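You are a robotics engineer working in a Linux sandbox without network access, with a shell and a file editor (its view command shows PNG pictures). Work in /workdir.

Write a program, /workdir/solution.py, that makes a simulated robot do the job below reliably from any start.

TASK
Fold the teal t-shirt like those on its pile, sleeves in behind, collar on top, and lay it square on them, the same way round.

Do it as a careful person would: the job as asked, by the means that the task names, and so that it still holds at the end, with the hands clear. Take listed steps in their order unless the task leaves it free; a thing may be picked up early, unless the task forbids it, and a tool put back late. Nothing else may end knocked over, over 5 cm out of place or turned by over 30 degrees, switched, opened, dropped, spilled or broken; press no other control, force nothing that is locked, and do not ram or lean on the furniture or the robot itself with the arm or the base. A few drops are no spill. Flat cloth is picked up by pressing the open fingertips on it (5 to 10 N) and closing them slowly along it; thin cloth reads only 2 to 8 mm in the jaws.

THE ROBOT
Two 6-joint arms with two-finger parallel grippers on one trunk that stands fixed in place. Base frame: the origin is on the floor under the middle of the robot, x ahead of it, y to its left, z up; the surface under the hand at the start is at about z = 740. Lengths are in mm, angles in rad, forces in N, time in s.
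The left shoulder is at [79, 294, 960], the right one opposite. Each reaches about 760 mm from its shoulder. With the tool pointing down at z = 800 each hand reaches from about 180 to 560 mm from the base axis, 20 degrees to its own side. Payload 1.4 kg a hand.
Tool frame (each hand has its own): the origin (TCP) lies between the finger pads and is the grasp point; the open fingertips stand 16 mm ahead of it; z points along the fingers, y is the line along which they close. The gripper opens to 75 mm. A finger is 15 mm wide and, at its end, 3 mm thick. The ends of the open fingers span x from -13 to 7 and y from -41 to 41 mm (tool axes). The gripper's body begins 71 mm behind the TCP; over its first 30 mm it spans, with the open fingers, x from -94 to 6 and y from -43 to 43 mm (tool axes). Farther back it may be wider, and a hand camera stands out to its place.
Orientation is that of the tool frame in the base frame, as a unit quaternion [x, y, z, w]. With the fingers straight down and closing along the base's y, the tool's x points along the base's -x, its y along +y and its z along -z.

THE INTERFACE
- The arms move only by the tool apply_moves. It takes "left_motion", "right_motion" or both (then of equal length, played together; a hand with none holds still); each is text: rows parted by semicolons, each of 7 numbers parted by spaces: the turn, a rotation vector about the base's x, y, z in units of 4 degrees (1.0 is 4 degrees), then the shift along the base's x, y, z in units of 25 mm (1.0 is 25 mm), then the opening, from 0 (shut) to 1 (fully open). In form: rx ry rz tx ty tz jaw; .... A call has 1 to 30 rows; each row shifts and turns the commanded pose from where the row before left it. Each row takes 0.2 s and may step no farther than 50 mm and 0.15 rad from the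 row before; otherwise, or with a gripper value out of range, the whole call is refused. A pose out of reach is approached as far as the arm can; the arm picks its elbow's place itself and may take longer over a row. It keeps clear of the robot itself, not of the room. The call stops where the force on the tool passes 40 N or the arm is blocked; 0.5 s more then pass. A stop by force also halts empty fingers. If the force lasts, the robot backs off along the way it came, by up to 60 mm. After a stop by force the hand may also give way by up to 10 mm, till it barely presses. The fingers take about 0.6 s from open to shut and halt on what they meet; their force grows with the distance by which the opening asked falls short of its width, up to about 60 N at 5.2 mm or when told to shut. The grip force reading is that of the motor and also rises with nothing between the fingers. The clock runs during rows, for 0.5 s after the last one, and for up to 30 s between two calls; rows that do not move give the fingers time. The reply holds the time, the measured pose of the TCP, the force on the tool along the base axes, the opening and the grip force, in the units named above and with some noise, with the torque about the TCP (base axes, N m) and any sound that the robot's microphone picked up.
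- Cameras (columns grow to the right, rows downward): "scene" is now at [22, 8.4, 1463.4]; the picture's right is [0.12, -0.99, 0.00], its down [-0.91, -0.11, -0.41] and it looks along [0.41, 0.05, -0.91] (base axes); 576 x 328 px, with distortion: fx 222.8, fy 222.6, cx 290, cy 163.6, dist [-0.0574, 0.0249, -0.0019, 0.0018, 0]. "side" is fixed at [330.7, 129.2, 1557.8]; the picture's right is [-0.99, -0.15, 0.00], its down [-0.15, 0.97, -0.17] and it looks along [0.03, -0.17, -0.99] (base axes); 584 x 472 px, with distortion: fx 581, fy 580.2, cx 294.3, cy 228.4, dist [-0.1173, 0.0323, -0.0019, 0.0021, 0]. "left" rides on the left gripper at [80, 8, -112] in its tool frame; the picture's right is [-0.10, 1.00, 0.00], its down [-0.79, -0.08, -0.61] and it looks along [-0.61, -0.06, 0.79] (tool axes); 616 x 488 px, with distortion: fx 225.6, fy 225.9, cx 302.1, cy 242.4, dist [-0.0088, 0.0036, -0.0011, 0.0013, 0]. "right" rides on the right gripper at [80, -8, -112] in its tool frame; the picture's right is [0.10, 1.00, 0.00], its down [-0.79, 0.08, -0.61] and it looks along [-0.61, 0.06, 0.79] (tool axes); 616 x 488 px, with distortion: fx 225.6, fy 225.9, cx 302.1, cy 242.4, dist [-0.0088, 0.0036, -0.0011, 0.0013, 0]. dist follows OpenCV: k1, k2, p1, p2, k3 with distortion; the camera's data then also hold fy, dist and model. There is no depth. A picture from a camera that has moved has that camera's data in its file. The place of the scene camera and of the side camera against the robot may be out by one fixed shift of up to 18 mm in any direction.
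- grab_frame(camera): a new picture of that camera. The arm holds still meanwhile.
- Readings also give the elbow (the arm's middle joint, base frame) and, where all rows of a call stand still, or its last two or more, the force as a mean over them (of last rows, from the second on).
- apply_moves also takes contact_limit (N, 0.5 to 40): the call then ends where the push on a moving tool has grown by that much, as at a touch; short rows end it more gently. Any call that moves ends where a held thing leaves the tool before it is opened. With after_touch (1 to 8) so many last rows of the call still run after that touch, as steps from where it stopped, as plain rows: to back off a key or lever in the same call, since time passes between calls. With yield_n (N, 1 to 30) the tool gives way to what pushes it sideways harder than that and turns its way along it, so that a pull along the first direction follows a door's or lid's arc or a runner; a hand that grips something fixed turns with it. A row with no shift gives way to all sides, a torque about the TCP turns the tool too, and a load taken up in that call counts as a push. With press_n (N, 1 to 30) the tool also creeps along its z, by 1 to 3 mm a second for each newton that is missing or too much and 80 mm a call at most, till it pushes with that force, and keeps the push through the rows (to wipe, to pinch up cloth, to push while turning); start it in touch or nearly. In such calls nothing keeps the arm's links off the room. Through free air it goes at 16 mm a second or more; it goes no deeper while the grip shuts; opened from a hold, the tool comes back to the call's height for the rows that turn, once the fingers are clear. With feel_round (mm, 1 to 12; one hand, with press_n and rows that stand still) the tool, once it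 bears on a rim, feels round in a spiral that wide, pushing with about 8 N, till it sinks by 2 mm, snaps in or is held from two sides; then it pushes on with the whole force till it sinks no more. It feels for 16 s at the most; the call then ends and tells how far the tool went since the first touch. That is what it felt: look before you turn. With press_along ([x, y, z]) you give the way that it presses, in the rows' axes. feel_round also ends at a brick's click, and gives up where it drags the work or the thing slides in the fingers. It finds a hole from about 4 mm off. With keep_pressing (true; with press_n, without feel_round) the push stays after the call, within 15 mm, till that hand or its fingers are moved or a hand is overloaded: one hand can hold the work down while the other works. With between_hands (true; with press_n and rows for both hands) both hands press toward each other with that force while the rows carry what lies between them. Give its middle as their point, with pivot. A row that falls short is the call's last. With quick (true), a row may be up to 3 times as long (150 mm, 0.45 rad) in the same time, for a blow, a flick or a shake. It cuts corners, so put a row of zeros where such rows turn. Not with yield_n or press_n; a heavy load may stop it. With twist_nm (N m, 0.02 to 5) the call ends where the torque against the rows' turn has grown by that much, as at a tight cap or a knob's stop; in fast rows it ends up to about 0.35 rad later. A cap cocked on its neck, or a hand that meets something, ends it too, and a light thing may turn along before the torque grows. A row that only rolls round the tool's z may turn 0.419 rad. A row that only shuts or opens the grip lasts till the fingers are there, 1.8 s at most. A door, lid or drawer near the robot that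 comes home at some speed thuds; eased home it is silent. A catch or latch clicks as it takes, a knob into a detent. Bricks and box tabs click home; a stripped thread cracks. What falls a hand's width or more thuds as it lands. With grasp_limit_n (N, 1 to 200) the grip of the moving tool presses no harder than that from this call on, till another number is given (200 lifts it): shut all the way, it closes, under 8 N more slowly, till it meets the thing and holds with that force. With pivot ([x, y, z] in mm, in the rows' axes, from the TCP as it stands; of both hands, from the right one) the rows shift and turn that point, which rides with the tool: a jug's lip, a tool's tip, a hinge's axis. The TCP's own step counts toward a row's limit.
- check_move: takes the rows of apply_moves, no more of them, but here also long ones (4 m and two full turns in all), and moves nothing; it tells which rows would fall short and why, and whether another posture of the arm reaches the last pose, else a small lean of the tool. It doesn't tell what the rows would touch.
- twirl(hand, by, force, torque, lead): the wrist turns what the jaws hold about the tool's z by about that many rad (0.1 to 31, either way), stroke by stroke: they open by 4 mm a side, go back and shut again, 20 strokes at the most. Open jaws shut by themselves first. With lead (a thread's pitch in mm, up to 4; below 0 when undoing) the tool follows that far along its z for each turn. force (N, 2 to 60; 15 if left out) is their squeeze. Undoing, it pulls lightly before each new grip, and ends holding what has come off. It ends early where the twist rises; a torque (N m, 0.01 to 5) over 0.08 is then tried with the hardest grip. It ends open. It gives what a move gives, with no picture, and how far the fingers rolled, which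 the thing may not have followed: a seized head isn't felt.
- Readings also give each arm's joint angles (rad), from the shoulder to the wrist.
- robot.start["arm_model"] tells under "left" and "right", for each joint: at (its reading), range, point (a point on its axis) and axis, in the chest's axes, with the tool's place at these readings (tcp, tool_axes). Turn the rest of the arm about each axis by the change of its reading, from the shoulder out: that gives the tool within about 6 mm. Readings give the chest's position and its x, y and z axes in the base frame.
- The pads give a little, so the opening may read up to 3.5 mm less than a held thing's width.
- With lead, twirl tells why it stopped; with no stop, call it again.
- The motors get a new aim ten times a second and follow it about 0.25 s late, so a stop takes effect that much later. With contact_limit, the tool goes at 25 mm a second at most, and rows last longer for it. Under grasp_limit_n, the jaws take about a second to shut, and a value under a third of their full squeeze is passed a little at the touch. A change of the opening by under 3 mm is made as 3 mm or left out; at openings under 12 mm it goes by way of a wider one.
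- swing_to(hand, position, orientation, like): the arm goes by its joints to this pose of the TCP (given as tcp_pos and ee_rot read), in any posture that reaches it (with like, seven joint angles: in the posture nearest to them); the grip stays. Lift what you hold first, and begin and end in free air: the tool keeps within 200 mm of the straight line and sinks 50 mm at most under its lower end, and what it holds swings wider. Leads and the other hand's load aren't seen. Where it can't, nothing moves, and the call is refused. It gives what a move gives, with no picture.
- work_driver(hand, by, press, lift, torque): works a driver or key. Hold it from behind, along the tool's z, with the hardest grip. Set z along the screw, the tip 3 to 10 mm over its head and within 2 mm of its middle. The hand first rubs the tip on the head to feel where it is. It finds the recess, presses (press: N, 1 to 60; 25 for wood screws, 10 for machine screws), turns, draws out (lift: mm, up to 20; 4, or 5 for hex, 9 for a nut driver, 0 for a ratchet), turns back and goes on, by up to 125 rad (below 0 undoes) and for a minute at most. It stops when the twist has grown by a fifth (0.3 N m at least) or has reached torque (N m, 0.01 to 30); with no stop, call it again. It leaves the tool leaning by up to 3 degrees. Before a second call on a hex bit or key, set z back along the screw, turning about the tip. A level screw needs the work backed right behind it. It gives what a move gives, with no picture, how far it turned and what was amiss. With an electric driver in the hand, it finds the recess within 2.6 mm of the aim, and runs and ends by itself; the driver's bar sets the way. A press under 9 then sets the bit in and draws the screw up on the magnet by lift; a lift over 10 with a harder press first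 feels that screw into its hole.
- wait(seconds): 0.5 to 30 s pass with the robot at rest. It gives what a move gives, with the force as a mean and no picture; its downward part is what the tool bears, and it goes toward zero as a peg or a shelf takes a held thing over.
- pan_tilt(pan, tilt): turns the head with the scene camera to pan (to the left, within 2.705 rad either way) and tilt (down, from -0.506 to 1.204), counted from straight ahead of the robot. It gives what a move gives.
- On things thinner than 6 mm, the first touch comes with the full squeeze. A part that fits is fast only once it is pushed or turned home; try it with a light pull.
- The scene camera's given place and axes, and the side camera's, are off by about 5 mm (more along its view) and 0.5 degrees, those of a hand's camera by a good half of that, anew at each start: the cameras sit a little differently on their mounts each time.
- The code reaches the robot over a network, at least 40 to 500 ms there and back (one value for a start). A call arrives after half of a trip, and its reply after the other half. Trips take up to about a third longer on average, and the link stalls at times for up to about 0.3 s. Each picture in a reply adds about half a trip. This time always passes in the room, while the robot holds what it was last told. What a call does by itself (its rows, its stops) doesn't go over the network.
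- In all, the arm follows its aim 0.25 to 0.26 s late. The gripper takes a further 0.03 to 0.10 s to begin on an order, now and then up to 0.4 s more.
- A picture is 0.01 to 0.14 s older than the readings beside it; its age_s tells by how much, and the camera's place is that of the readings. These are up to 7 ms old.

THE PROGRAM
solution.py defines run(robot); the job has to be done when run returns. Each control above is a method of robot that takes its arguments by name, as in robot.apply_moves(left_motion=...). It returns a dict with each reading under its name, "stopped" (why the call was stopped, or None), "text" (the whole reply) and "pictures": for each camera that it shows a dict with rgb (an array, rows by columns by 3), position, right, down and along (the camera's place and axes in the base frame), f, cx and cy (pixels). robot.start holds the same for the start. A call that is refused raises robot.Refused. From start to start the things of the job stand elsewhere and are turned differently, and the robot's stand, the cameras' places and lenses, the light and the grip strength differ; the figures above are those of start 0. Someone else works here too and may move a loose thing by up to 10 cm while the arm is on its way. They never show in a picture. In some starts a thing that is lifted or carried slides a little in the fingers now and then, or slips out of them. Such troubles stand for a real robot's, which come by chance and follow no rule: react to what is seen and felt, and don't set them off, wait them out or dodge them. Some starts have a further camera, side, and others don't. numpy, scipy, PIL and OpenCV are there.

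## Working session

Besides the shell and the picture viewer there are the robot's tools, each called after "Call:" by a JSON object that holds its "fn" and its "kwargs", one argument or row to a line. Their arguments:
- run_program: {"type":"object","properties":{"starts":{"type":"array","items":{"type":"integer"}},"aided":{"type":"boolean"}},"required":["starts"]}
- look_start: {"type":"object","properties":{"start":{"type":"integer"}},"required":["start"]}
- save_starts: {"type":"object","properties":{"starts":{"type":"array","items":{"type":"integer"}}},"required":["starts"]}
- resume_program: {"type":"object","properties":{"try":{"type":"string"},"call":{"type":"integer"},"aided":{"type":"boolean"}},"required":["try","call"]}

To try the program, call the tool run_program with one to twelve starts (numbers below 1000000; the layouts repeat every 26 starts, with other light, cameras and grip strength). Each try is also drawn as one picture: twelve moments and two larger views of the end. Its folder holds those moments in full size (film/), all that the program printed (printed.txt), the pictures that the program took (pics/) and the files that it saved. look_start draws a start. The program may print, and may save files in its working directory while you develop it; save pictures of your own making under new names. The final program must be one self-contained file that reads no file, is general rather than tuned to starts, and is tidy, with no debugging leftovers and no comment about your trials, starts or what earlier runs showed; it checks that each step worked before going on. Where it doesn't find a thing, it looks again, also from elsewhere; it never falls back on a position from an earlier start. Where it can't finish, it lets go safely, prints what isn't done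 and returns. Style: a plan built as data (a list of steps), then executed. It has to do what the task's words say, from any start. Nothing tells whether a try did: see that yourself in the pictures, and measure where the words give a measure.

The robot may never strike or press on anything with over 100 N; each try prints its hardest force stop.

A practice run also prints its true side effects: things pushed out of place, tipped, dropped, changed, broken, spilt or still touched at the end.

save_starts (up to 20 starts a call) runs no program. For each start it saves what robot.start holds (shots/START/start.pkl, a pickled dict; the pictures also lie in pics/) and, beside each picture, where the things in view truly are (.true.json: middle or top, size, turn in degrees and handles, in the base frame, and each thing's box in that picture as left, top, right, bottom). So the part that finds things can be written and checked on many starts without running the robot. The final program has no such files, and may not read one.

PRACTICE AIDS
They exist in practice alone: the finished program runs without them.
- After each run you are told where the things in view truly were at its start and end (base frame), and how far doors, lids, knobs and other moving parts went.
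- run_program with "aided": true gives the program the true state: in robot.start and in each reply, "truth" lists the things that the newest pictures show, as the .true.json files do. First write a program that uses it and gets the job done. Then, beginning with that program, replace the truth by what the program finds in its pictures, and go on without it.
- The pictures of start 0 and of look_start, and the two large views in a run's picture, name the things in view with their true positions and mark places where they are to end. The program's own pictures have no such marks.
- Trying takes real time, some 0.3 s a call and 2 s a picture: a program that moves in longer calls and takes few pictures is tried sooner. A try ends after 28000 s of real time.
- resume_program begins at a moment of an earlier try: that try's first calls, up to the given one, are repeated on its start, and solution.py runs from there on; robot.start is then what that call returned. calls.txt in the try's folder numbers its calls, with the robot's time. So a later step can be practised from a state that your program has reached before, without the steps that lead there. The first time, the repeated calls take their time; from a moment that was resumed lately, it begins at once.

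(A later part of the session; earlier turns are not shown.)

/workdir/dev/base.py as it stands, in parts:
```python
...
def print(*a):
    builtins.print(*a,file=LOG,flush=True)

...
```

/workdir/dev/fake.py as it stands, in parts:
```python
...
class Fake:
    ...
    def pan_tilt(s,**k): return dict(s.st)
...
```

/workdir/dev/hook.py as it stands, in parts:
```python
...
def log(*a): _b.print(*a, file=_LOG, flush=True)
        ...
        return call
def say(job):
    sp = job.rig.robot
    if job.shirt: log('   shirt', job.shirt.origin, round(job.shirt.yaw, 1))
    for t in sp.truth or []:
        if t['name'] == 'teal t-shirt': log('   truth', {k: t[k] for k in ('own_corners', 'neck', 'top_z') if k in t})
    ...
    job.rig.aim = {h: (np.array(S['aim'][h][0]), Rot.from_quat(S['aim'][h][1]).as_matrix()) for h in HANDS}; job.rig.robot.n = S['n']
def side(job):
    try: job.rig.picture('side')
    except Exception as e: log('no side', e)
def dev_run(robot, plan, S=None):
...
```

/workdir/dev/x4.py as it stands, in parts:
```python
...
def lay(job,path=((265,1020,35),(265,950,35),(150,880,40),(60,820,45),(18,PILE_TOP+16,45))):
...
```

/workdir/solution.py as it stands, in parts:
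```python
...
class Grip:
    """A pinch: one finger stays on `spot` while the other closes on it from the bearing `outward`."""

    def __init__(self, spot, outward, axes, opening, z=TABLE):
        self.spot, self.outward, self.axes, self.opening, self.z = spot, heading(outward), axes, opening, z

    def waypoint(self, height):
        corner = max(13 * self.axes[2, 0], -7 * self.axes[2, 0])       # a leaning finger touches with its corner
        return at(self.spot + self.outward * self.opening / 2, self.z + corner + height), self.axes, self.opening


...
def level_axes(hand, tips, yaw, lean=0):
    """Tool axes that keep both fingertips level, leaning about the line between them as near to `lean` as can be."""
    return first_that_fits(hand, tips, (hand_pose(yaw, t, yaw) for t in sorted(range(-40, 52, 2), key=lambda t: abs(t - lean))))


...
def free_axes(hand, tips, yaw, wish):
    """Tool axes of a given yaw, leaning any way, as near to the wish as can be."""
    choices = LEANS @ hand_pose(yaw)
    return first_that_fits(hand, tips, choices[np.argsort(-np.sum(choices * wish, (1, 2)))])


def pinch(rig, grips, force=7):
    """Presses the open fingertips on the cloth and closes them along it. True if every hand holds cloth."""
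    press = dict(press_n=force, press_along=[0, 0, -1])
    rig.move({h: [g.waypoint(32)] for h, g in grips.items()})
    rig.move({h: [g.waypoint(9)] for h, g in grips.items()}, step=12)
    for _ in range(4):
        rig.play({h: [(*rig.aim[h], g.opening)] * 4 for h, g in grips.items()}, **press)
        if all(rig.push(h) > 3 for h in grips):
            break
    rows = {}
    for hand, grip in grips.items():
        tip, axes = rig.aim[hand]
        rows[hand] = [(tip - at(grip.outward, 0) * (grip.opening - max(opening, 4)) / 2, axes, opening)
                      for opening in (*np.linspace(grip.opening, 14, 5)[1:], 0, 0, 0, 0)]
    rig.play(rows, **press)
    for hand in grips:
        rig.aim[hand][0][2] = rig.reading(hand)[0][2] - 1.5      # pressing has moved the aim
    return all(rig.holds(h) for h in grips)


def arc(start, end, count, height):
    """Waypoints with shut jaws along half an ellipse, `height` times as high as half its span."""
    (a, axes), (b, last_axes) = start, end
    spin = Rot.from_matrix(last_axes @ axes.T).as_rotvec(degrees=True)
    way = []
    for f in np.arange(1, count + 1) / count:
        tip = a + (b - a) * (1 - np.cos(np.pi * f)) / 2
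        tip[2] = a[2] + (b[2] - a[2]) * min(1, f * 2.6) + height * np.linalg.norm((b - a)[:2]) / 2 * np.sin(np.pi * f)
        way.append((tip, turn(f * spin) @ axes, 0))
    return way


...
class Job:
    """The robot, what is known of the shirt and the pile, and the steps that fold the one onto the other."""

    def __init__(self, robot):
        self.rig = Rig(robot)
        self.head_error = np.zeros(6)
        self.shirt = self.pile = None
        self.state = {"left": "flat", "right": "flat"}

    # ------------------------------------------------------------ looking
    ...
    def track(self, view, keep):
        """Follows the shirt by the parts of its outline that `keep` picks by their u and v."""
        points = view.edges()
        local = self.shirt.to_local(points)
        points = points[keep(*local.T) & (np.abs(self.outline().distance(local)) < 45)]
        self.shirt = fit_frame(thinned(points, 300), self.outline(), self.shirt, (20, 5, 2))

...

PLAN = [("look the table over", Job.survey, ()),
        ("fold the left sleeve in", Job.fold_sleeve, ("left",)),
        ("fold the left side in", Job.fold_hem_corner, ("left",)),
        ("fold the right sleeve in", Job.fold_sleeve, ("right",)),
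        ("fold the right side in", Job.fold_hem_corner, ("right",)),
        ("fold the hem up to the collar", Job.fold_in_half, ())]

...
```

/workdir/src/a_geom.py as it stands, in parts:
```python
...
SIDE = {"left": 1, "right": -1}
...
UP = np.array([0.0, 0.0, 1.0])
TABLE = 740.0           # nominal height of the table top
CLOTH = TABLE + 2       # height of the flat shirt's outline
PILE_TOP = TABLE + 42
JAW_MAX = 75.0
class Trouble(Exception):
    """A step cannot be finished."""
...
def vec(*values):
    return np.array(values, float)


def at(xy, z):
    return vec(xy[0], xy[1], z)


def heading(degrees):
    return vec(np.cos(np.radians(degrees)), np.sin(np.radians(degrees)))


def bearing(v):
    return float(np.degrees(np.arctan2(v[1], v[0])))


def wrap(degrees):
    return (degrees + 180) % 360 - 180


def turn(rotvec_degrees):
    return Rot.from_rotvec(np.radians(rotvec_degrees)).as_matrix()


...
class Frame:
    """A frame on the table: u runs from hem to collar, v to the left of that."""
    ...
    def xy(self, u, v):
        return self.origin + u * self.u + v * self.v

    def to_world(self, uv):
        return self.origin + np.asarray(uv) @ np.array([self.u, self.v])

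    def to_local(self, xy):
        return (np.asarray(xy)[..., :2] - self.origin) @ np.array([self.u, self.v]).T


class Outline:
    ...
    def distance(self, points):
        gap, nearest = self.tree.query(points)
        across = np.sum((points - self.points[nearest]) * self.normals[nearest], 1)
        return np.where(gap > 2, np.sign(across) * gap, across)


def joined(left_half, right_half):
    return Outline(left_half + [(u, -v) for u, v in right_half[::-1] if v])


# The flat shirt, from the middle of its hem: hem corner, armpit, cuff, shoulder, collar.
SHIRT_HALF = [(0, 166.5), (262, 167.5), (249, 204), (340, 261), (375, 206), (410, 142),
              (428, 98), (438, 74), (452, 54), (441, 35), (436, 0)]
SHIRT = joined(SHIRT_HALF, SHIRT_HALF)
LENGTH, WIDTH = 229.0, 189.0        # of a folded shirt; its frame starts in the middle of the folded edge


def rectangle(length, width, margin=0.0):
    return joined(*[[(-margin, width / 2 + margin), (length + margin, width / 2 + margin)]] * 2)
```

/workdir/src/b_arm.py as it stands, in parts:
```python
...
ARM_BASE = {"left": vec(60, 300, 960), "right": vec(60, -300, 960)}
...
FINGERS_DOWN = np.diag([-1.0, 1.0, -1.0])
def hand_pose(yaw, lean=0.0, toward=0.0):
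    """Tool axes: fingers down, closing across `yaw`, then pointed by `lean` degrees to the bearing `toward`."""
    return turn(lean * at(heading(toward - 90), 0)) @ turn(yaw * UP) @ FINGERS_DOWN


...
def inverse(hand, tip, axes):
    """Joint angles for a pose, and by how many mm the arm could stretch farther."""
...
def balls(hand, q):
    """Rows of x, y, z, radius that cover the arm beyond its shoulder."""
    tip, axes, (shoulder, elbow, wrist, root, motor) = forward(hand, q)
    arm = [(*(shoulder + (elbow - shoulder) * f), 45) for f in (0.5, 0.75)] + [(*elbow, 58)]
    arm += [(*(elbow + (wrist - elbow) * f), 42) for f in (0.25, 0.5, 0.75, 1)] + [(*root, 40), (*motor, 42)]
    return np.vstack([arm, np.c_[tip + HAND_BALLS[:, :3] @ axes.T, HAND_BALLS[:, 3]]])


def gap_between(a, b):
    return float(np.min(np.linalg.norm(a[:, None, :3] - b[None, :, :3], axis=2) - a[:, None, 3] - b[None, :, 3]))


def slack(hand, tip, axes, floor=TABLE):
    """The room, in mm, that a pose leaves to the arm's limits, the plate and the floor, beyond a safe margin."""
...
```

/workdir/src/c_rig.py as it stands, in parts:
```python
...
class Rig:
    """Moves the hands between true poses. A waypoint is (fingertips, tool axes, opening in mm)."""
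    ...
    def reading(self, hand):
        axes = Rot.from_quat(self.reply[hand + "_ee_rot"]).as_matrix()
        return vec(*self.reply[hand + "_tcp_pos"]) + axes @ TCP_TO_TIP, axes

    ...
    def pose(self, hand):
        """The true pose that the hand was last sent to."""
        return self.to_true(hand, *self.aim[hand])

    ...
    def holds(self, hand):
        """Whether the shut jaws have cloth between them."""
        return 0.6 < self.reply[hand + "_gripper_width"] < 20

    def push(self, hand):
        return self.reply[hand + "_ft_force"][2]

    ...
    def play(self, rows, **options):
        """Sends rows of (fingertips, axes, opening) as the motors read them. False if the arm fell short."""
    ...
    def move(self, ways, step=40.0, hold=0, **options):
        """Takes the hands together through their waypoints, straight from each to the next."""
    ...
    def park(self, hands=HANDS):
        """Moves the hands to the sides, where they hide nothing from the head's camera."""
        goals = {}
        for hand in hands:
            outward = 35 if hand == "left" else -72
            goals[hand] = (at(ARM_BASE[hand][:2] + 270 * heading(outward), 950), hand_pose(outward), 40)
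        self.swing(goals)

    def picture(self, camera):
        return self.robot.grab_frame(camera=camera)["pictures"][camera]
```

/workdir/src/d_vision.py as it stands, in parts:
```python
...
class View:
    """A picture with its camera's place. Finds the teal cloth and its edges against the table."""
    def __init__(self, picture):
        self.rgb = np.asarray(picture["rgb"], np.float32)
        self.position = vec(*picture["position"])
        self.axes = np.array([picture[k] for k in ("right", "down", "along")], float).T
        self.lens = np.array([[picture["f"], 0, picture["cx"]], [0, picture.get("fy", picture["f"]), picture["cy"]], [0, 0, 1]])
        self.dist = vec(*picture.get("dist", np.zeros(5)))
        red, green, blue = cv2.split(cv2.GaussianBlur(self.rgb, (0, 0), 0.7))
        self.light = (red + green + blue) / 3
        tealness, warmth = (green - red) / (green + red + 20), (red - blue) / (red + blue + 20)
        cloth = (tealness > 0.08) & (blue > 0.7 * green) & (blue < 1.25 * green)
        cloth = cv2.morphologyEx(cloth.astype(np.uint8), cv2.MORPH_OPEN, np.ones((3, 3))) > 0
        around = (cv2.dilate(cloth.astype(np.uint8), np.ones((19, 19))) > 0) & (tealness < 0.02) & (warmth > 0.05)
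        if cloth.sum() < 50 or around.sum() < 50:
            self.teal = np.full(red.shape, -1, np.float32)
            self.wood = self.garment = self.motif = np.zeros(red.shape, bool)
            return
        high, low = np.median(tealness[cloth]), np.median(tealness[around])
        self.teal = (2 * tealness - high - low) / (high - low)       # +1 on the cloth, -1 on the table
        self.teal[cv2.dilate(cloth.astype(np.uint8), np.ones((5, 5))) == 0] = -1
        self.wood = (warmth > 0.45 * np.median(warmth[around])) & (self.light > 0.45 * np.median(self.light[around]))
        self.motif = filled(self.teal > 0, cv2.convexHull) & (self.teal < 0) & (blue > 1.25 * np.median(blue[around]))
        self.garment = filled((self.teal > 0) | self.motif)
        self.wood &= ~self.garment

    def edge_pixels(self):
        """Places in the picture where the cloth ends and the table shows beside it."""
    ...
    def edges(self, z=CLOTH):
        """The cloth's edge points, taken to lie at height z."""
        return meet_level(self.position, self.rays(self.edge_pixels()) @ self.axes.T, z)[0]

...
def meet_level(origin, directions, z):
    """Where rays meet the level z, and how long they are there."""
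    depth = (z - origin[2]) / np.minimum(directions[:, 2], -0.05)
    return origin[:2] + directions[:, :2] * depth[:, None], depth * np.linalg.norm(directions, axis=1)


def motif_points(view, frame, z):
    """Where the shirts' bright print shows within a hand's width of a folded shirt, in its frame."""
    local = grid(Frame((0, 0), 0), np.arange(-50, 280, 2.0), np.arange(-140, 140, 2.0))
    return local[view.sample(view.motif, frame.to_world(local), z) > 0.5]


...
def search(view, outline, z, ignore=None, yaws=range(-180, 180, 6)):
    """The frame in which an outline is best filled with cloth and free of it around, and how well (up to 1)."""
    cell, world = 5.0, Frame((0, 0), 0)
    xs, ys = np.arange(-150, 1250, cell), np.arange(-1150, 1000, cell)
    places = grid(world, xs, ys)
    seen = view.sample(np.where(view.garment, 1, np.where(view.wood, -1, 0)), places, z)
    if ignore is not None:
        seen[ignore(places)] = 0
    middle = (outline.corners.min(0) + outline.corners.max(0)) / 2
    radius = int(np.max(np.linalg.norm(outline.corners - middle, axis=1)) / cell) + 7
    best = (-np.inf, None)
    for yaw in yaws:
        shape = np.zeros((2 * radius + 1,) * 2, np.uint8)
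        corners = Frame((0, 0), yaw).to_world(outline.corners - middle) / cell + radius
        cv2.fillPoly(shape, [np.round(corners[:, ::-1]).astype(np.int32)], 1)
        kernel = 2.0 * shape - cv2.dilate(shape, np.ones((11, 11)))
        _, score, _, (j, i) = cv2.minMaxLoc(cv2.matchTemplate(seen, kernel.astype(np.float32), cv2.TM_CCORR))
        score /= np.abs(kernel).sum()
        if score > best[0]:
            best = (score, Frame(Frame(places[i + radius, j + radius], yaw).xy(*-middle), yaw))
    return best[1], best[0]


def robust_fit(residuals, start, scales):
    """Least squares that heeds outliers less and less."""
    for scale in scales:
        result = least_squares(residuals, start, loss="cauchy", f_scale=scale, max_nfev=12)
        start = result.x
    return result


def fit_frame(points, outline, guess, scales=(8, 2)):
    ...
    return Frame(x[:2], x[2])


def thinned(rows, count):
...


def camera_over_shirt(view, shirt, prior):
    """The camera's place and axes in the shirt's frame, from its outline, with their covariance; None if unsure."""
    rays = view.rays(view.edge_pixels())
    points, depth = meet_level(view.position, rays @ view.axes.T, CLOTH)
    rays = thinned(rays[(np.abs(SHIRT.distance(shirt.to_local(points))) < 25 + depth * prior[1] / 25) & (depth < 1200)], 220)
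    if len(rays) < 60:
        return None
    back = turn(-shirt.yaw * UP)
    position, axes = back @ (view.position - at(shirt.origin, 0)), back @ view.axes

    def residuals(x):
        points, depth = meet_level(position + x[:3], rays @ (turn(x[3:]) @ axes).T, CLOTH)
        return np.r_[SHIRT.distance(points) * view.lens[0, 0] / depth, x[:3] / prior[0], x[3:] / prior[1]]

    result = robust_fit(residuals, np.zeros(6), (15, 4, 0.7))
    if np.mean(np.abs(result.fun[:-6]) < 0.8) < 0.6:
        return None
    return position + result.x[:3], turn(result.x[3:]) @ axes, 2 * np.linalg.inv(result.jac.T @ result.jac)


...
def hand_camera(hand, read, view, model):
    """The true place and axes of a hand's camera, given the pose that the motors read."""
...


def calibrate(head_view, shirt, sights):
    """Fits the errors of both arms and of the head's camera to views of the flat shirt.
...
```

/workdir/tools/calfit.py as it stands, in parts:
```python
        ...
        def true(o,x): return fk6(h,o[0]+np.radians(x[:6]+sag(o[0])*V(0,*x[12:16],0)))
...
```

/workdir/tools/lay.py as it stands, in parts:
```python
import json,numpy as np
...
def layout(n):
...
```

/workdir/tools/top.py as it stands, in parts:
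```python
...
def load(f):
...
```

View /workdir/view/a.png

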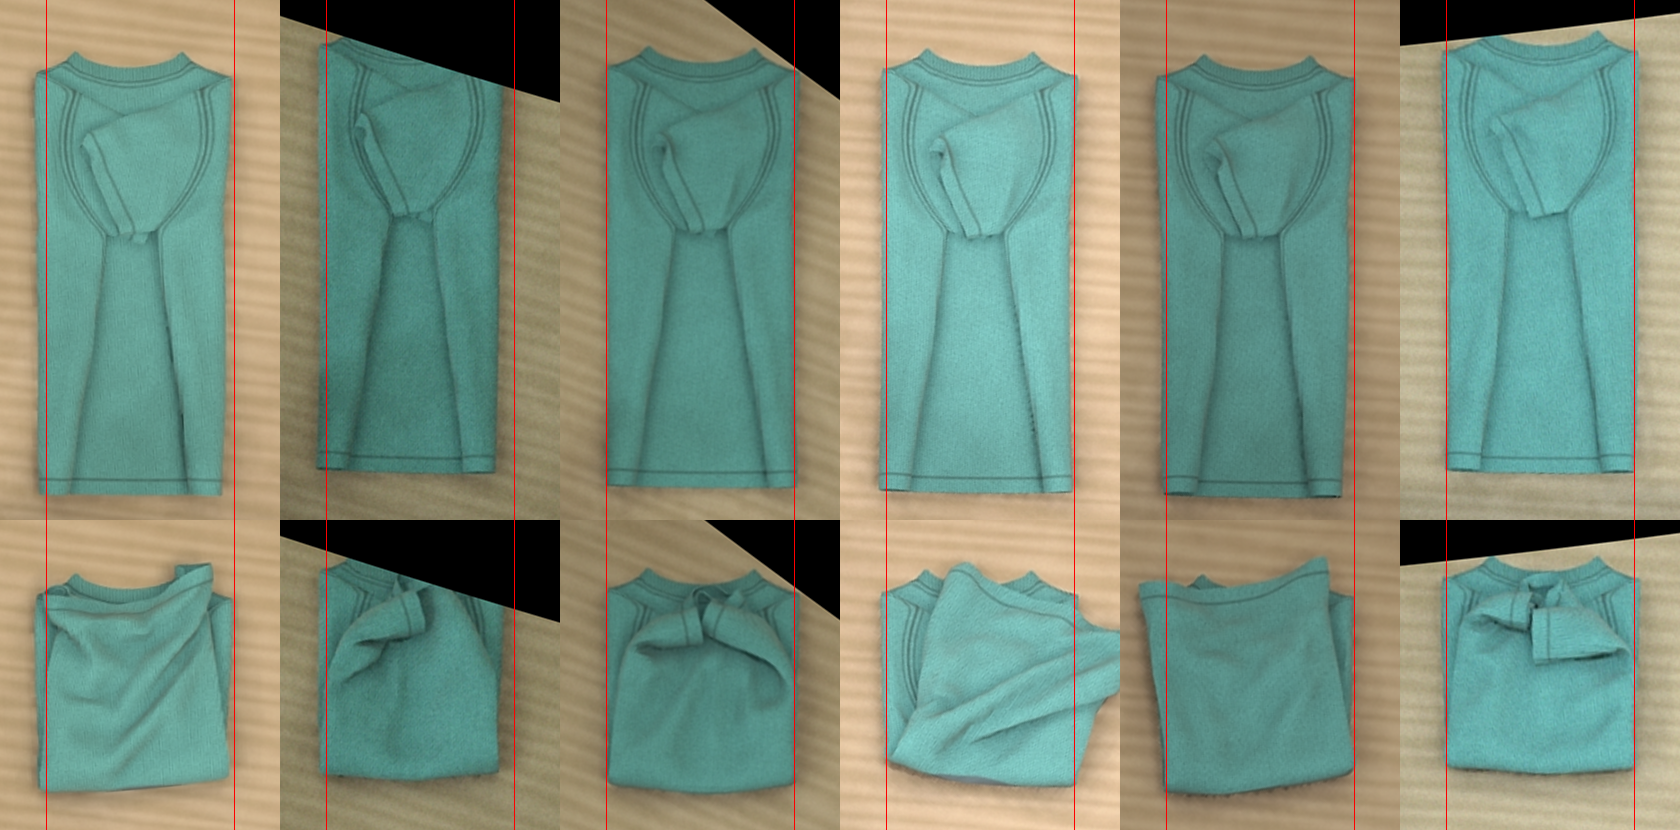

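```bash
cd /workdir && cp src/e_job.py dev/old_e_job.py && python3 - <<'E'
import re
s=open('src/a_geom.py').read()
a=s.index('# The flat shirt, from')
s=s[:a]+'''# The flat shirt, from the middle of its hem: hem corner, armpit, cuff, shoulder, collar.
SHIRT_HALF = [(0, 166.5), (262, 167.5), (249, 204), (340, 261), (375, 206), (410, 142),
              (428, 98), (438, 74), (452, 54), (441, 35), (436, 0)]
STRIP_HALF = [(0, 92), (425, 92)] + SHIRT_HALF[-4:]     # with the side folded in
SHIRT, STRIP = joined(SHIRT_HALF, SHIRT_HALF), joined(STRIP_HALF, STRIP_HALF)
# A folded shirt, from the middle of its folded edge.
LENGTH, WIDTH = 229.0, 189.0
FOLDED = joined(*[[(3, 70), (8, 80), (100, 86), (195, 91), (210, 88), (217, 68), (226, 60), (219, 40), (215, 0)]] * 2)
BOX = joined(*[[(0, WIDTH / 2), (LENGTH, WIDTH / 2)]] * 2)


def middle(folded):
    return folded.xy(LENGTH / 2, 0)


def around(centre, yaw):
    """The frame of a folded shirt with its middle at a place."""
    return Frame(centre - LENGTH / 2 * heading(yaw), yaw)
'''
open('src/a_geom.py','w').write(s)
s=open('src/d_vision.py').read()
s=s.replace('around = (cv2','beside = (cv2').replace('around.sum()','beside.sum()').replace('[around]','[beside]')
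s=s.replace('''    middle = (outline.corners.min(0)''','''    centre = (outline.corners.min(0)''').replace('outline.corners - middle','outline.corners - centre').replace('xy(*-middle)','xy(*-centre)')
s=s.replace('''def camera_over_shirt(''','''def fit_pile(view, guess):
    """The frames of the pile's upper and lower shirt, from their joint outline and the upper one's print."""
    rays = view.rays(view.edge_pixels()) @ view.axes.T
    upper, lower = (meet_level(view.position, rays, z)[0] for z in (PILE_TOP - 8, TABLE + 9))
    near = np.minimum(FOLDED.distance(guess.to_local(upper)), FOLDED.distance(guess.to_local(lower))) < 30
    motif = motif_points(view, guess, PILE_TOP)
    if near.sum() < 80 or len(motif) < 150:
        raise Trouble("the pile is not in plain view")
    upper, lower, motif = thinned(upper[near], 200), thinned(lower[near], 200), guess.to_world(motif.mean(0))

    def residuals(x):
        top, bottom = around(x[:2], x[2]), around(x[3:5], x[5])
        gaps = np.minimum(FOLDED.distance(top.to_local(upper)), FOLDED.distance(bottom.to_local(lower)))
        return np.r_[gaps, np.full(40, top.to_local(motif)[1]), (x[:3] - x[3:]) * (0.3, 0.3, 1)]

    x = robust_fit(residuals, np.tile([*middle(guess), guess.yaw], 2), (12, 3)).x
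    return around(x[:2], x[2]), around(x[3:5], x[5])


def camera_over_shirt(''')
open('src/d_vision.py','w').write(s)
E
cat > src/e_job.py <<'E'


# ---------------------------------------------------------------- pinching and carrying

class Grip:
    """A pinch: one finger stays on `spot` while the other closes on it from the bearing `outward`."""

    def __init__(self, spot, outward, axes, opening, z=TABLE):
        self.spot, self.outward, self.axes, self.opening, self.z = spot, heading(outward), axes, opening, z

    def waypoint(self, height):
        return at(self.spot + self.outward * self.opening / 2, self.z + heel(self.axes) + height), self.axes, self.opening


def heel(axes):
    """How far the corners of leaning fingertips stand below their middle."""
    return max(13 * axes[2, 0], -7 * axes[2, 0])


def room(hand, tips, axes):
    return min(slack(hand, tip, axes) for tip in tips)


def best_of(choices, room_of):
    """The first choice that leaves room, or else the least cramped one."""
    best = (-np.inf, None)
    for choice in choices:
        space = room_of(choice)
        if space >= 0:
            return choice
        if space > best[0]:
            best = (space, choice)
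    return best[1]


def fitting(hand, tips, choices):
    """The first of some tool axes with which the hand gets to all the places."""
    return best_of(choices, lambda axes: room(hand, tips, axes))


def nearest_first(values, wish):
    return sorted(values, key=lambda value: abs(value - wish))


def level_axes(hand, tips, yaw, lean=0):
    """Tool axes that keep both fingertips level, leaning about the line between them as near to `lean` as can be."""
    return fitting(hand, tips, (hand_pose(yaw, t, yaw) for t in nearest_first(range(-40, 52, 2), lean)))


LEANS = np.array([hand_pose(0, t, d) @ FINGERS_DOWN.T for t in range(0, 60, 5) for d in range(0, 360, 15) if t or not d])


def free_axes(hand, tips, yaw, wish):
    """Tool axes of a given yaw, leaning any way, as near to the wish as can be."""
    choices = LEANS @ hand_pose(yaw)
    return fitting(hand, tips, choices[np.argsort(-np.sum(choices * wish, (1, 2)))])


def rolled_axes(hand, tips, axes, line, wish=0):
    """Tool axes turned about a level line, as near to the wished angle as can be. That doesn't twist a held edge."""
    return fitting(hand, tips, (turn(-t * at(line, 0)) @ axes for t in nearest_first(range(-40, 64, 2), wish)))


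def arc(start, end, count, height=0.5):
    """Waypoints with shut jaws along half an ellipse, `height` times as high as half its span."""
    (a, axes), (b, last_axes) = start, end
    spin = Rot.from_matrix(last_axes @ axes.T).as_rotvec(degrees=True)
    way = []
    for f in np.arange(1, count + 1) / count:
        tip = a + (b - a) * (1 - np.cos(np.pi * f)) / 2
        tip[2] = a[2] + (b[2] - a[2]) * min(1, f * 2.6) + height * np.linalg.norm((b - a)[:2]) / 2 * np.sin(np.pi * f)
        way.append((tip, turn(f * spin) @ axes, 0))
    return way


def glide(start, end, f):
    """The frame a part f of the way from one frame to another, by an even turn about one point."""
    swing = wrap(end.yaw - start.yaw)
    chord = f * np.sinc(f * swing / 360) / np.sinc(swing / 360) * (end.origin - start.origin)
    return Frame(Frame(start.origin, (f - 1) * swing / 2).xy(*chord), start.yaw + f * swing)


# ---------------------------------------------------------------- the job

HEAD_POSE = dict(pan=-0.22, tilt=1.05)
# Poses from which the left hand looks at the flat shirt, mirrored for the right: x, y, z, yaw, lean, toward.
SURVEY = [(330, 170, 900, -15, 0, 0), (400, 190, 850, -70, 25, -90), (540, 260, 880, -85, 15, 20),
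          (650, 170, 880, -80, 42, -15), (560, 160, 840, 0, 22, -10), (350, 150, 880, 40, 8, 180)]
HEM_PLACE = vec(252, 0)         # with its hem here, both hands reach all of the shirt
PILE_PLACE = vec(420, -190)     # with its middle here, both hands reach over the pile
CUFF = (332, 238)               # where a sleeve is taken, in the shirt's frame
SLEEVE_REST = (350, -52)        # and where it is let go
DIAGONAL = 40                   # between a folded shirt's side and its diagonal
TRAIL = 180                     # from a dragged corner to the point about which the folded shirt swings


class Job:
    """The robot, what is known of the shirt and the pile, and the steps that fold the one onto the other."""

    def __init__(self, robot):
        self.rig = Rig(robot)
        self.head_error = np.zeros(6)
        self.shirt = self.packet = self.pile = self.base = self.home = None
        self.halves = {"left": SHIRT_HALF, "right": SHIRT_HALF}

    # ------------------------------------------------------------ looking

    def head_view(self):
        view = View(self.rig.picture("scene"))
        view.position, view.axes = view.position + self.head_error[:3], turn(self.head_error[3:]) @ view.axes
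        return view

    def hand_view(self, hand):
        view = View(self.rig.picture(hand))
        view.position, view.axes = hand_camera(hand, self.rig.reading(hand), view, self.rig.model[hand])
        return view

    def outline(self):
        return joined(self.halves["left"], self.halves["right"])

    def on_pile(self, places):
        return np.linalg.norm(places - middle(self.pile), axis=-1) < 140

    def survey(self):
        rig = self.rig
        rig.park()
        rig.reply = rig.robot.pan_tilt(**HEAD_POSE)
        head = View(rig.picture("scene"))
        shirt = fit_frame(head.edges(), SHIRT, search(head, SHIRT, CLOTH)[0])
        sights = []
        for x, y, z, yaw, lean, toward in SURVEY:
            rig.swing({h: (vec(x, s * y, z), hand_pose(s * yaw, lean, s * toward), JAW_MAX) for h, s in SIDE.items()}, hold=1)
            for hand in HANDS:
                view = View(rig.picture(hand))
                seen = camera_over_shirt(view, shirt, (20, 4))
                if seen:
                    sights.append((hand, rig.reading(hand), view, seen))
        rig.model, self.head_error, self.shirt = calibrate(head, shirt, sights)
        rig.park()
        self.find_pile(self.head_view(), self.shirt, SHIRT)

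    def find_pile(self, view, frame, outline):
        """Finds the pile anywhere but under an outline. Its print lies toward the folded edge."""
        def covered(places):
            return outline.distance(frame.to_local(places.reshape(-1, 2))).reshape(places.shape[:2]) < 20

        found = search(view, BOX, TABLE + 21, covered, range(-90, 90, 5))[0]
        motif = motif_points(view, found, PILE_TOP)
        if len(motif) < 150:
            raise Trouble("no pile of folded shirts is in view")
        quarters = np.round(bearing((LENGTH / 2, 0) - motif.mean(0)) / 90)
        self.pile, self.base = fit_pile(view, around(middle(found), wrap(found.yaw + 90 * quarters)))

    def find_shirt(self, view):
        outline = self.outline()
        self.shirt = search(view, outline, CLOTH + 2, self.on_pile, self.shirt.yaw + np.arange(-30, 31, 3))[0]
        self.track(view, lambda u, v: u > -50)

    def track(self, view, keep):
        """Follows the shirt by the parts of its outline that `keep` picks by their u and v."""
        points = view.edges()
        local = self.shirt.to_local(points)
        points = points[keep(*local.T) & (np.abs(self.outline().distance(local)) < 45)]
        self.shirt = fit_frame(thinned(points, 300), self.outline(), self.shirt, (20, 5, 2))

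    def find_packet(self, view):
        found = search(view, BOX, TABLE + 12, self.on_pile, self.packet.yaw + np.arange(-40, 41, 5))[0]
        points = view.edges(TABLE + 8)
        local = found.to_local(points)
        self.packet = fit_frame(points[(np.abs(BOX.distance(local)) < 30) & (local[:, 0] < 190)], BOX, found, (10, 4))

    # ------------------------------------------------------------ taking hold and letting go

    def pinch(self, grips):
        """Presses the open fingertips on the cloth and closes them along it. True if every hand holds cloth."""
        rig, press = self.rig, dict(press_n=7, press_along=[0, 0, -1])
        rig.move({h: [g.waypoint(32)] for h, g in grips.items()})
        rig.move({h: [g.waypoint(9)] for h, g in grips.items()}, step=12)
        for _ in range(4):
            rig.play({h: [(*rig.aim[h], g.opening)] * 4 for h, g in grips.items()}, **press)
            if all(rig.push(h) > 3 for h in grips):
                break
        rows = {}
        for hand, grip in grips.items():
            tip, axes = rig.aim[hand]
            rows[hand] = [(tip - at(grip.outward, 0) * (grip.opening - max(opening, 4)) / 2, axes, opening)
                          for opening in (*np.linspace(grip.opening, 14, 5)[1:], 0, 0, 0, 0)]
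        rig.play(rows, **press)
        for hand in grips:
            rig.aim[hand][0][2] = rig.reading(hand)[0][2] - 1.5      # pressing has moved the aim
        return all(rig.holds(h) for h in grips)

    def let_go(self, sweeps, opening=36):
        """Opens the jaws, strokes the edge that stood between them flat, and takes the hands up and away."""
        rig, ways = self.rig, {}
        rig.move({h: [(*rig.pose(h), opening)] for h in sweeps})
        for hand, sweep in sweeps.items():
            tip, axes = rig.pose(hand)
            tips = [tip + at(sweep, z) for z in (2, 32, 85)]
            leans = LEANS @ axes
            ways[hand] = [(t, fitting(hand, [t], leans), opening) for t in tips]
        rig.move(ways, step=16)
        rig.park(sweeps)

    # ------------------------------------------------------------ bringing the shirt within reach

    def work_place(self):
        """Where the flat shirt is to lie: in the middle, or as far beside that as the pile demands."""
        places = (Frame(HEM_PLACE + (0, y), 0) for y in range(0, 200, 10))
        return best_of(places, lambda f: BOX.distance(self.pile.to_local(f.to_world(SHIRT.points[::10]))).min() - 50)

    def side_grip(self, hand, shirt, u, v):
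        spot = shirt.xy(u, SIDE[hand] * v)
        outside = spot + SIDE[hand] * 18 * shirt.v
        axes = level_axes(hand, [at(spot, TABLE), at(outside, TABLE + 90)], shirt.yaw)
        return Grip(spot, shirt.yaw + SIDE[hand] * 90, axes, 36)

    def centre_shirt(self):
        rig = self.rig
        self.find_shirt(self.head_view())
        start, goal = self.shirt, self.work_place()
        leading = 230 + 4 * (goal.xy(240, 0) - start.xy(240, 0)) @ start.u
        spots = sorted([CUFF] + [(u, 146) for u in range(30, 231, 40)], key=lambda spot: abs(spot[0] - leading))
        u, v = best_of(spots, lambda spot: min(slack(h, *self.side_grip(h, f, *spot).waypoint(z)[:2])
                                               for h in HANDS for f in (start, goal) for z in (0, 70)))
        grips = {h: self.side_grip(h, start, u, v) for h in HANDS}
        rig.swing({h: g.waypoint(70) for h, g in grips.items()}, hold=1)
        self.pinch(grips)
        ways = {h: [] for h in HANDS}
        for f in np.linspace(0, 1, 7):
            frame = glide(start, goal, f)
            for hand, side in SIDE.items():
                axes = self.side_grip(hand, frame, u, v).axes
                ways[hand].append((at(frame.xy(u, side * (v + 2)), TABLE + 10 + heel(axes)), axes, 0))
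        rig.move(ways, step=14)
        self.let_go({h: s * 25 * goal.v for h, s in SIDE.items()}, 30)
        self.shirt = goal

    # ------------------------------------------------------------ folding

    def fold_side(self, hand):
        """Draws the sleeve low across the back, which takes the whole side with it."""
        rig, side = self.rig, SIDE[hand]
        self.find_shirt(self.head_view())
        rig.swing({hand: self.side_grip(hand, self.shirt, *CUFF).waypoint(90)}, hold=1)
        self.track(self.hand_view(hand), lambda u, v: (side * v > 0) & (u > 100))
        shirt = self.shirt
        self.pinch({hand: self.side_grip(hand, shirt, *CUFF)})
        target, sweep = at(shirt.xy(SLEEVE_REST[0], side * SLEEVE_REST[1]), TABLE + 14), -side * 36 * shirt.v
        axes = free_axes(hand, [target], shirt.yaw, hand_pose(shirt.yaw, 30, shirt.yaw + side * 90))
        rig.move({hand: arc(rig.pose(hand), (target, axes), 14)})
        self.let_go({hand: sweep}, 16)
        self.halves[hand] = STRIP_HALF

    def strip_middle(self, view, u):
        """The v of the middle between the strip's sides, near a given u."""
        along, across = self.shirt.to_local(view.edges(CLOTH + 3)).T
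        sides = [across[(np.abs(along - u) < 30) & (np.abs(s * across - 92) < 35)] for s in (1, -1)]
        return np.mean([np.median(side) for side in sides]) if all(map(len, sides)) else 0.0

    def fold_in_half(self):
        rig, view = self.rig, self.head_view()
        self.find_shirt(view)
        shirt, grips, ways = self.shirt, {}, {}
        hem, shoulders = self.strip_middle(view, 40), self.strip_middle(view, 385)
        for hand, side in SIDE.items():
            spot = shirt.xy(26, hem + side * 70)
            tips = [at(spot - 20 * shirt.u, TABLE + z) for z in (0, 60)]
            grips[hand] = Grip(spot, shirt.yaw + 180, level_axes(hand, tips, shirt.yaw - side * 90, 25), 40, TABLE + 3)
        rig.swing({h: g.waypoint(70) for h, g in grips.items()}, hold=1)
        self.pinch(grips)
        for hand, side in SIDE.items():
            target = at(shirt.xy(396, shoulders + side * 71), TABLE + 26)
            axes = rolled_axes(hand, [target, target + at(36 * shirt.u, 0)], grips[hand].axes, shirt.v)
            ways[hand] = arc(rig.pose(hand), (target, axes), 20)
        rig.move(ways)
        self.let_go({h: 36 * shirt.u for h in HANDS})
        self.packet = Frame(shirt.xy(452 - LENGTH, 0), shirt.yaw)

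    # ------------------------------------------------------------ turning the folded shirt

    def turn_packet(self):
        """Drags the folded shirt by a corner, like a trailer, till its folded edge points away from the robot."""
        rig, hand = self.rig, "left"
        self.find_packet(self.head_view())
        diagonal = Frame(self.packet.xy(0, WIDTH / 2), self.packet.yaw - DIAGONAL)
        spot = diagonal.xy(42, 0)
        axes = level_axes(hand, [at(spot, TABLE), at(spot, TABLE + 80)], diagonal.yaw + 90)
        grip = Grip(spot, diagonal.yaw + 180, axes, 54, TABLE + 4)
        rig.swing({hand: grip.waypoint(70)}, hold=1)
        self.pinch({hand: grip})
        hitch, yaw, path = diagonal.xy(36, 0), diagonal.yaw, []
        for corner in (vec(250, 120), vec(250, 260)):
            for place in np.linspace(hitch, corner, int(np.linalg.norm(corner - hitch) / 18) + 2)[1:]:
                yaw += wrap(bearing(hitch + TRAIL * heading(yaw) - place) - yaw)
                hitch = place
                path.append((hitch, yaw))
        axle = hitch + TRAIL * heading(yaw)
        path += [(axle - TRAIL * heading(a), a) for a in np.arange(yaw, -176 - DIAGONAL, -6)[1:]]
        way = []
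        for hitch, yaw in path:
            tip, radial = at(hitch, TABLE + 22), bearing(hitch - ARM_BASE[hand][:2])
            roll = np.clip(yaw + 90, radial - 106, radial + 106)
            way.append((tip, fitting(hand, [tip], (hand_pose(roll, t, radial) for t in nearest_first(range(-30, 50, 3), 0))), 0))
        rig.move({hand: way}, step=22)
        self.let_go({hand: -30 * heading(yaw)})
        self.packet = Frame(Frame(hitch - 36 * heading(yaw), yaw + DIAGONAL).xy(0, -WIDTH / 2), yaw + DIAGONAL)

    # ------------------------------------------------------------ sliding the pile

    def slide_pile(self, goal):
        """Pushes the lowest shirt's side with both fingertips, leaning so that nothing above it is touched."""
        rig, hand, start = self.rig, "right", self.base
        du, dv = start.to_local(middle(glide(start, goal, 0.01))) - (LENGTH / 2, 0)
        way, swing = np.sign(dv), np.radians(wrap(goal.yaw - start.yaw)) * 0.01
        u = LENGTH / 2 + np.clip((6400 * way * swing - WIDTH / 2 * du) / abs(dv), -62, 62)
        stations = [(0, 35, 100), (0, 35, 0)] + [(f, 0, 0) for f in np.linspace(0, 1, 7)] + [(1, 35, 0), (1, 35, 100)]

        def waypoints(style):
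            facing, lean, tilt = style
            result = []
            for f, back, up in stations:
                frame = glide(start, goal, f)
                axes = turn(-tilt * at(frame.v, 0)) @ hand_pose(frame.yaw - facing * way * 90, lean, frame.yaw + way * 90)
                ahead = (7 if facing > 0 else 13) * np.cos(np.radians(lean))
                z = TABLE + 5 + heel(axes) + 40 * abs(axes[2, 1]) + up
                result.append((at(frame.xy(u, -way * (WIDTH / 2 + ahead + back)), z), axes, JAW_MAX))
            return result

        styles = [(facing, undercut + (35 if facing < 0 else 0), tilt)
                  for undercut in (22, 30, 12, 5, 0) for tilt in (0, 7, -7) for facing in (1, -1)]
        self.style = best_of(styles, lambda style: min(slack(hand, *w[:2]) for w in waypoints(style)))
        route = waypoints(self.style)
        rig.swing({hand: route[0]}, hold=1)
        rig.move({hand: route[1:2]}, step=20)
        rig.move({hand: route[2:-2]}, step=12)
        rig.move({hand: route[-2:]}, step=25)
        rig.park([hand])
        self.pile = self.base = goal

    def fetch_pile(self):
        self.find_pile(self.head_view(), self.packet, BOX)
        self.home = self.base
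        yaw, (x, y) = np.clip(self.home.yaw, -5, 5), middle(self.home)
        straight = x - (PILE_PLACE[1] - y) * np.tan(np.radians(yaw + self.home.yaw) / 2)
        self.slide_pile(around(vec(np.clip(straight, PILE_PLACE[0] - 30, PILE_PLACE[0] + 30), PILE_PLACE[1]), yaw))

    def return_pile(self):
        self.slide_pile(self.home)

    # ------------------------------------------------------------ laying the shirt on the pile

    def lay_on_pile(self):
        """Lifts the shirt by its folded edge and lays it on the pile from the collar on, which turns it face up."""
        rig, view = self.rig, self.head_view()
        self.pile, self.base = fit_pile(view, self.pile)
        self.find_packet(view)
        edge, pile, grips = Frame(self.packet.origin, wrap(self.packet.yaw + 180)), self.pile, {}
        for hand, side in SIDE.items():
            spot = edge.xy(-34, side * 68)
            tips = [at(spot + 27 * edge.u, TABLE + z) for z in (0, 60)]
            grips[hand] = Grip(spot, edge.yaw, level_axes(hand, tips, edge.yaw - side * 90, 25), 54, TABLE + 4)
        rig.swing({h: g.waypoint(70) for h, g in grips.items()}, hold=1)
        self.pinch(grips)

        def carry(stations, step):
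            ways = {h: [] for h in HANDS}
            for frame, u, z, roll in stations:
                for hand, side in SIDE.items():
                    tip, axes = at(frame.xy(u, side * 69), z), turn((frame.yaw - edge.yaw) * UP) @ grips[hand].axes
                    ways[hand].append((tip, rolled_axes(hand, [tip], axes, frame.v, roll), 0))
            rig.move(ways, step=step)

        high, lifted, over = PILE_TOP + 250, Frame(edge.xy(-110, 0), edge.yaw), Frame(pile.xy(225, 0), pile.yaw)
        carry([(edge, -45, TABLE + 50, 0), (edge, -100, TABLE + 160, 0)]
              + [(glide(lifted, over, f), 0, high, 0) for f in (0, 0.25, 0.5, 0.75, 1, 1, 1, 1)], 22)
        self.head_view()
        carry([(pile, u, PILE_TOP + z, roll) for u, z, roll in ((225, 215, 0), (160, 125, 5), (90, 55, 15), (40, 22, 20))], 14)
        self.let_go({h: -33 * pile.u for h in HANDS})


PLAN = [("look the table over", Job.survey, ()),
        ("draw the shirt within reach", Job.centre_shirt, ()),
        ("fold the left side in", Job.fold_side, ("left",)),
        ("fold the right side in", Job.fold_side, ("right",)),
        ("fold the hem up to the collar", Job.fold_in_half, ()),
        ("turn the folded shirt round", Job.turn_packet, ()),
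        ("slide the pile within reach", Job.fetch_pile, ()),
        ("lay the shirt on the pile", Job.lay_on_pile, ()),
        ("slide the pile back", Job.return_pile, ())]


def run(robot):
    job = Job(robot)
    for name, step, arguments in PLAN:
        step(job, *arguments)
E
python3 - <<'E'
s=open('/workdir/dev/hook.py').read()
a=s.index('def say(job)'); b=s.index('def side(job)')
s=s[:a]+'''FR=('shirt','packet','pile','base','home')
def say(job):
    sp = job.rig.robot
    log('   est', '; '.join(f"{k} {(getattr(job,k).origin if k in ('shirt','packet') else middle(getattr(job,k))).round()} {getattr(job,k).yaw:.0f}" for k in FR if getattr(job,k,None)), getattr(job,'style',''))
    for t in sp.truth or []:
        if t['name'] == 'teal t-shirt': log('   truth', {k: t[k] for k in ('own_corners', 'neck', 'top_z') if k in t})
        elif t['name'].startswith('folded'): log('   truth pile', t['centre'], t['yaw']+90)
def dump(job):
    log('STATE', repr(dict(model={h: job.rig.model[h].round(3).tolist() for h in HANDS}, head=job.head_error.round(3).tolist(),
        **{k:getattr(job,k) and [*getattr(job,k).origin.round(1).tolist(), round(float(getattr(job,k).yaw), 2)] for k in FR}, halves={h:job.halves[h] is SHIRT_HALF for h in HANDS}, n=job.rig.robot.n,
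        aim={h: (job.rig.aim[h][0].round(3).tolist(), Rot.from_matrix(job.rig.aim[h][1]).as_quat().round(6).tolist()) for h in HANDS})))
def restore(job, S):
    job.rig.model = {h: np.array(S['model'][h]) for h in HANDS}; job.head_error = np.array(S['head']); job.halves={h:SHIRT_HALF if f else STRIP_HALF for h,f in S['halves'].items()}
    for k in FR: setattr(job,k,S[k] and Frame(S[k][:2],S[k][2]))
    job.rig.aim = {h: (np.array(S['aim'][h][0]), Rot.from_quat(S['aim'][h][1]).as_matrix()) for h in HANDS}; job.rig.robot.n = S['n']
'''+s[b:]
s=s.replace("""    try: job.rig.picture('side')
    except Exception as e: log('no side', e)""","""    job.rig.picture('scene'); _T=job.rig.robot.r.wait(seconds=0.5); job.rig.robot.n+=1; job.rig.robot.truth=_T.get('truth',job.rig.robot.truth)
    try: job.rig.picture('side')
    except Exception as e: pass""")
open('/workdir/dev/hook.py','w').write(s)
E
cat dev/fake.py; python3 - <<'E'
import pickle
s=pickle.load(open('/workdir/shots/9/start.pkl','rb')); print(s.keys())
E
```

```text
"""dry run: ideal arm, static truth"""
import pickle,json,sys,numpy as np,runpy,copy
from scipy.spatial.transform import Rotation as Rot
class Fake:
    class Refused(Exception): pass
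    def __init__(s,n,truth=None):
        s.start=pickle.load(open(f'/workdir/shots/{n}/start.pkl','rb'))
        s.start['truth']=json.load(open(f'/workdir/shots/{n}/pics/000_scene.true.json'))['things']; s.start['text']=''
        s.st=dict(s.start)
    def apply_moves(s,**k):
        for h in('left','right'):
            if h+'_motion' not in k: continue
            rows=np.array([[float(x) for x in r.split()] for r in k[h+'_motion'].split(';')]); assert len(rows)<=30
            p=np.array(s.st[h+'_tcp_pos']);R=Rot.from_quat(s.st[h+'_ee_rot'])
            for r in rows:
                assert np.linalg.norm(r[3:6])<=2,r
                assert np.radians(4*np.linalg.norm(r[:3]))<=.15,r
                assert 0<=r[6]<=1
                p=p+25*r[3:6];R=Rot.from_rotvec(np.radians(4*r[:3]))*R
            s.st[h+'_tcp_pos']=p.tolist();s.st[h+'_ee_rot']=R.as_quat().tolist();s.st[h+'_ft_force']=[0,0,7. if 'press_n' in k else 0];s.st[h+'_gripper_width']=max(3,75*r[6])
        s.st['t']+=.2*len(rows)+.7
        return dict(s.st)
    def grab_frame(s,camera): return dict(s.st)
    def pan_tilt(s,**k): return dict(s.st)
if __name__=='__main__':
    runpy.run_path('/workdir/solution.py')['run'](Fake(int(sys.argv[1])))
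dict_keys(['stopped', 'text', 't', 'left_tcp_pos', 'left_ee_rot', 'left_ft_force', 'left_moment', 'left_gripper_width', 'left_grasp_force', 'left_joint angles', 'left_elbow', 'right_tcp_pos', 'right_ee_rot', 'right_ft_force', 'right_moment', 'right_gripper_width', 'right_grasp_force', 'right_joint angles', 'right_elbow', 'chest position', 'chest axes', 'head pan, tilt', 'pictures', 'arm_model'])
```

```bash
cd /workdir && cat > tools/dry.py <<'E'
"""kinematic dry run with ideal vision: least slack and arm gap per step"""
exec(open('/workdir/tools/lay.py').read())
exec(open('/workdir/dev/fake.py').read().split("if __name__")[0])
import os
PILES={0:(520,-360,-25),13:(490,-560,5),18:(420,-540,15),20:(546,-430,-28)}
def true_pile(n):
    if n in PILES: return around(vec(*PILES[n][:2]),PILES[n][2])
    T=[t for c in ('scene','side') if os.path.exists(f'/workdir/shots/{n}/pics/000_{c}.true.json') for t in json.load(open(f'/workdir/shots/{n}/pics/000_{c}.true.json'))['things'] if t['name'].startswith('folded')]
    return around(vec(*T[0]['centre'][:2]),T[0]['yaw']+90)
if __name__=='__main__':
  for n in map(int,sys.argv[1:] or range(26)):
    R=Fake(n); job=Job(R); rig=job.rig; rig.park(); job.shirt=layout(n); job.pile=job.base=true_pile(n)
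    for k in ('head_view','hand_view','find_shirt','track','find_packet','find_pile'): setattr(job,k,lambda *a:None)
    job.strip_middle=lambda *a:0; fit_pile=lambda v,g:(g,g)
    play=rig.play; rec=[]
    def spy(rows,**o):
        cur=dict(rig.aim)
        for i in range(len(next(iter(rows.values())))):
            for h in rows: cur[h]=rows[h][i][:2]
            rec.append((min(slack(h,*cur[h]) for h in rows),gap_between(*[balls(h,inverse(h,*cur[h])[0]) for h in HANDS])))
        return play(rows,**o)
    rig.play=spy; o=f'{n:2d}'
    for name,step,a in PLAN[1:]:
        rec.clear(); step(job,*a)
        if step.__name__=='fold_side' and a[0]=='right': job.shirt=Frame(job.shirt.origin+(18,10),3)
        m=np.min(rec,0); o+=f' |{m[0]:4.0f}{m[1]:4.0f}'
        if 'pile' in step.__name__ and 'lay' not in step.__name__: o+=' %2d %2d %2d'%job.style
    print(o,round(R.st['t']),job.packet.origin.round(),round(job.packet.yaw))
E
time python3 tools/dry.py
```

```text
 0 |  11 178 |  -4 398 |  -5 323 |   1  61 |   0 384 |  11 569  1 22  7 |  -6 111 |   7 342  1  5  7 187 [544. 103.] -174Traceback (most recent call last):
  File "/workdir/tools/dry.py", line 24, in <module>
    rec.clear(); step(job,*a)
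                 ~~~~^^^^^^^^
  File "<string>", line 885, in fetch_pile
  File "<string>", line 873, in slide_pile
  File "<string>", line 303, in swing
Trouble: the right hand cannot get to its place

real	0m3.064s
user	0m2.999s
sys	0m0.104s
```

```bash
cd /workdir && sed -i 's/rec.clear(); step(job,\*a)/rec.clear()\n        try: step(job,*a)\n        except Trouble: o+=" TR"/' tools/dry.py && python3 tools/dry.py
```

```text
 0 |  11 178 |  -4 398 |  -5 323 |   1  61 |   0 384 |  11 569  1 22  7 |  -6 111 |   7 342  1  5  7 187 [544. 103.] -174
 1 |  10 178 |  -4 402 |  -4 352 |   1  61 |   0 384 TR | -32 586  1  0  7 |-234  48 |  11 513 -1 47  0 172 [538. 105.] -171
 2 |  10 174 |  -4 402 |  -4 352 |   1  61 |   0 384 TR | -24 587  1  0  7 |-234  16 |   8 507  1 22  0 179 [538. 105.] -171
 3 |   5 362 |  -4 402 |  -4 352 |   1  61 |   0 384 |   7 542  1  0  0 | -15 109 |   6 298  1 22  7 190 [538. 105.] -171
 4 |  27 175 |  -4 402 |  -4 352 |   1  61 |   0 384 |   8 550  1  5  0 | -10 113 |  11 337  1 12  0 191 [538. 105.] -171
 5 |   5 362 |  -4 402 |  -4 352 |   1  61 |   0 384 |   3 557  1 12  7 | -10 113 |  18 366  1  5  7 189 [538. 105.] -171
 6 |   6 362 |  -4 420 |  -7 302 |   1  63 |   0 384 |  21 568  1 22  0 TR | -23 117 | -16  72  1  5  7 157 [552. 120.] -171
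 7 |  27 167 |  -4 402 |  -4 352 |   1  61 |   0 384 |   0 548  1  0  7 | -10 113 |  11 338  1 12  7 190 [538. 105.] -171
 8 |  27 175 |   0 397 |  -5 298 |   3  61 |   0 384 |  -8 543  1  0  7 |  -1 109 |  13 290  1 22  7 188 [541.  97.] -175
 9 |  27 178 |  -4 402 |  -4 352 |   1  61 |   0 384 |  21 569  1 22  0 | -10 113 |  11 372  1  5  7 188 [538. 105.] -171
10 |   5 362 |  -4 402 |  -4 352 |   1  61 |   0 384 TR | -23 586  1  0  7 |-100  56 TR | -23 586  1  0  7 168 [538. 105.] -171
11 |   5 362 |  -4 402 |  -4 352 |   1  61 |   0 384 |   6 547  1  5  0 | -15 109 |   1 338  1 12  0 192 [538. 105.] -171
12 |   5 362 |  -4 402 |  -4 352 |   1  61 |   0 384 TR | -23 587  1  0  7 |-122  27 TR | -23 587  1  0  7 167 [538. 105.] -171
13 |  27 167 |  -4 402 |  -4 352 |   1  61 |   0 384 TR | -23 587  1  0  7 |-235  48 TR | -23 587  1  0  7 166 [538. 105.] -171
14 |   5 362 |  -4 402 |  -4 352 |   1  61 |   0 384 | -31 537  1  0  7 | -15 109 | -10 295  1 22  7 194 [538. 105.] -171
15 |   5 362 |  -4 402 |  -4 352 |   1  61 |   0 384 |  26 566  1 22  7 | -10 113 |  10 373  1  5  7 191 [538. 105.] -171
16 |  21 174 |  -4 402 |  -4 352 |   1  61 |   0 384 |  -2 538  1  0  7 | -10 113 |  14 333  1 12  0 192 [538. 105.] -171
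17 |  12 178 |  -4 402 |  -4 352 |   1  61 |   0 384 |   2 558  1 12  0 | -10 113 |  18 369  1  5  7 192 [538. 105.] -171
18 |  13 167 |  -4 402 |  -4 352 |   1  61 |   0 384 TR | -24 588  1  0  7 |-234  18 |  11 522 -1 47  0 170 [538. 105.] -171
19 |  25 172 |  -4 402 |  -4 352 |   1  61 |   0 384 |  16 554  1 12  7 | -15 109 |  13 288  1 22  7 188 [538. 105.] -171
20 |   4 164 |  -4 402 |  -4 352 |   1  61 |   0 384 | -23 549  1  0  7 | -10 113 |   5 349  1  0  7 191 [538. 105.] -171
21 |   7 178 |  -4 402 |  -4 352 |   1  61 |   0 384 |  21 568  1 22  0 | -10 113 |  13 372  1  5  7 188 [538. 105.] -171
22 |   9 178 |  -0 381 |   1 301 |   1  61 |   1 384 |   8 551  1  5  7 | -24 106 |  27 340  1 12  7 189 [540. 110.] -170
23 |  27 172 |  -4 402 |  -4 352 |   1  61 |   0 384 TR | -23 586  1  0  7 |-238  60 TR | -23 585  1  0  7 166 [538. 105.] -171
24 |   5 362 |  -4 402 |  -4 352 |   1  61 |   0 384 |   5 566  1 22  0 | -10 107 |   0 303  1 22  7 185 [538. 105.] -171
25 |   5 362 |  -4 402 |  -4 352 |   1  61 |   0 384 |  18 569  1 22  0 | -10 113 |  13 370  1  5  7 188 [538. 105.] -171
```

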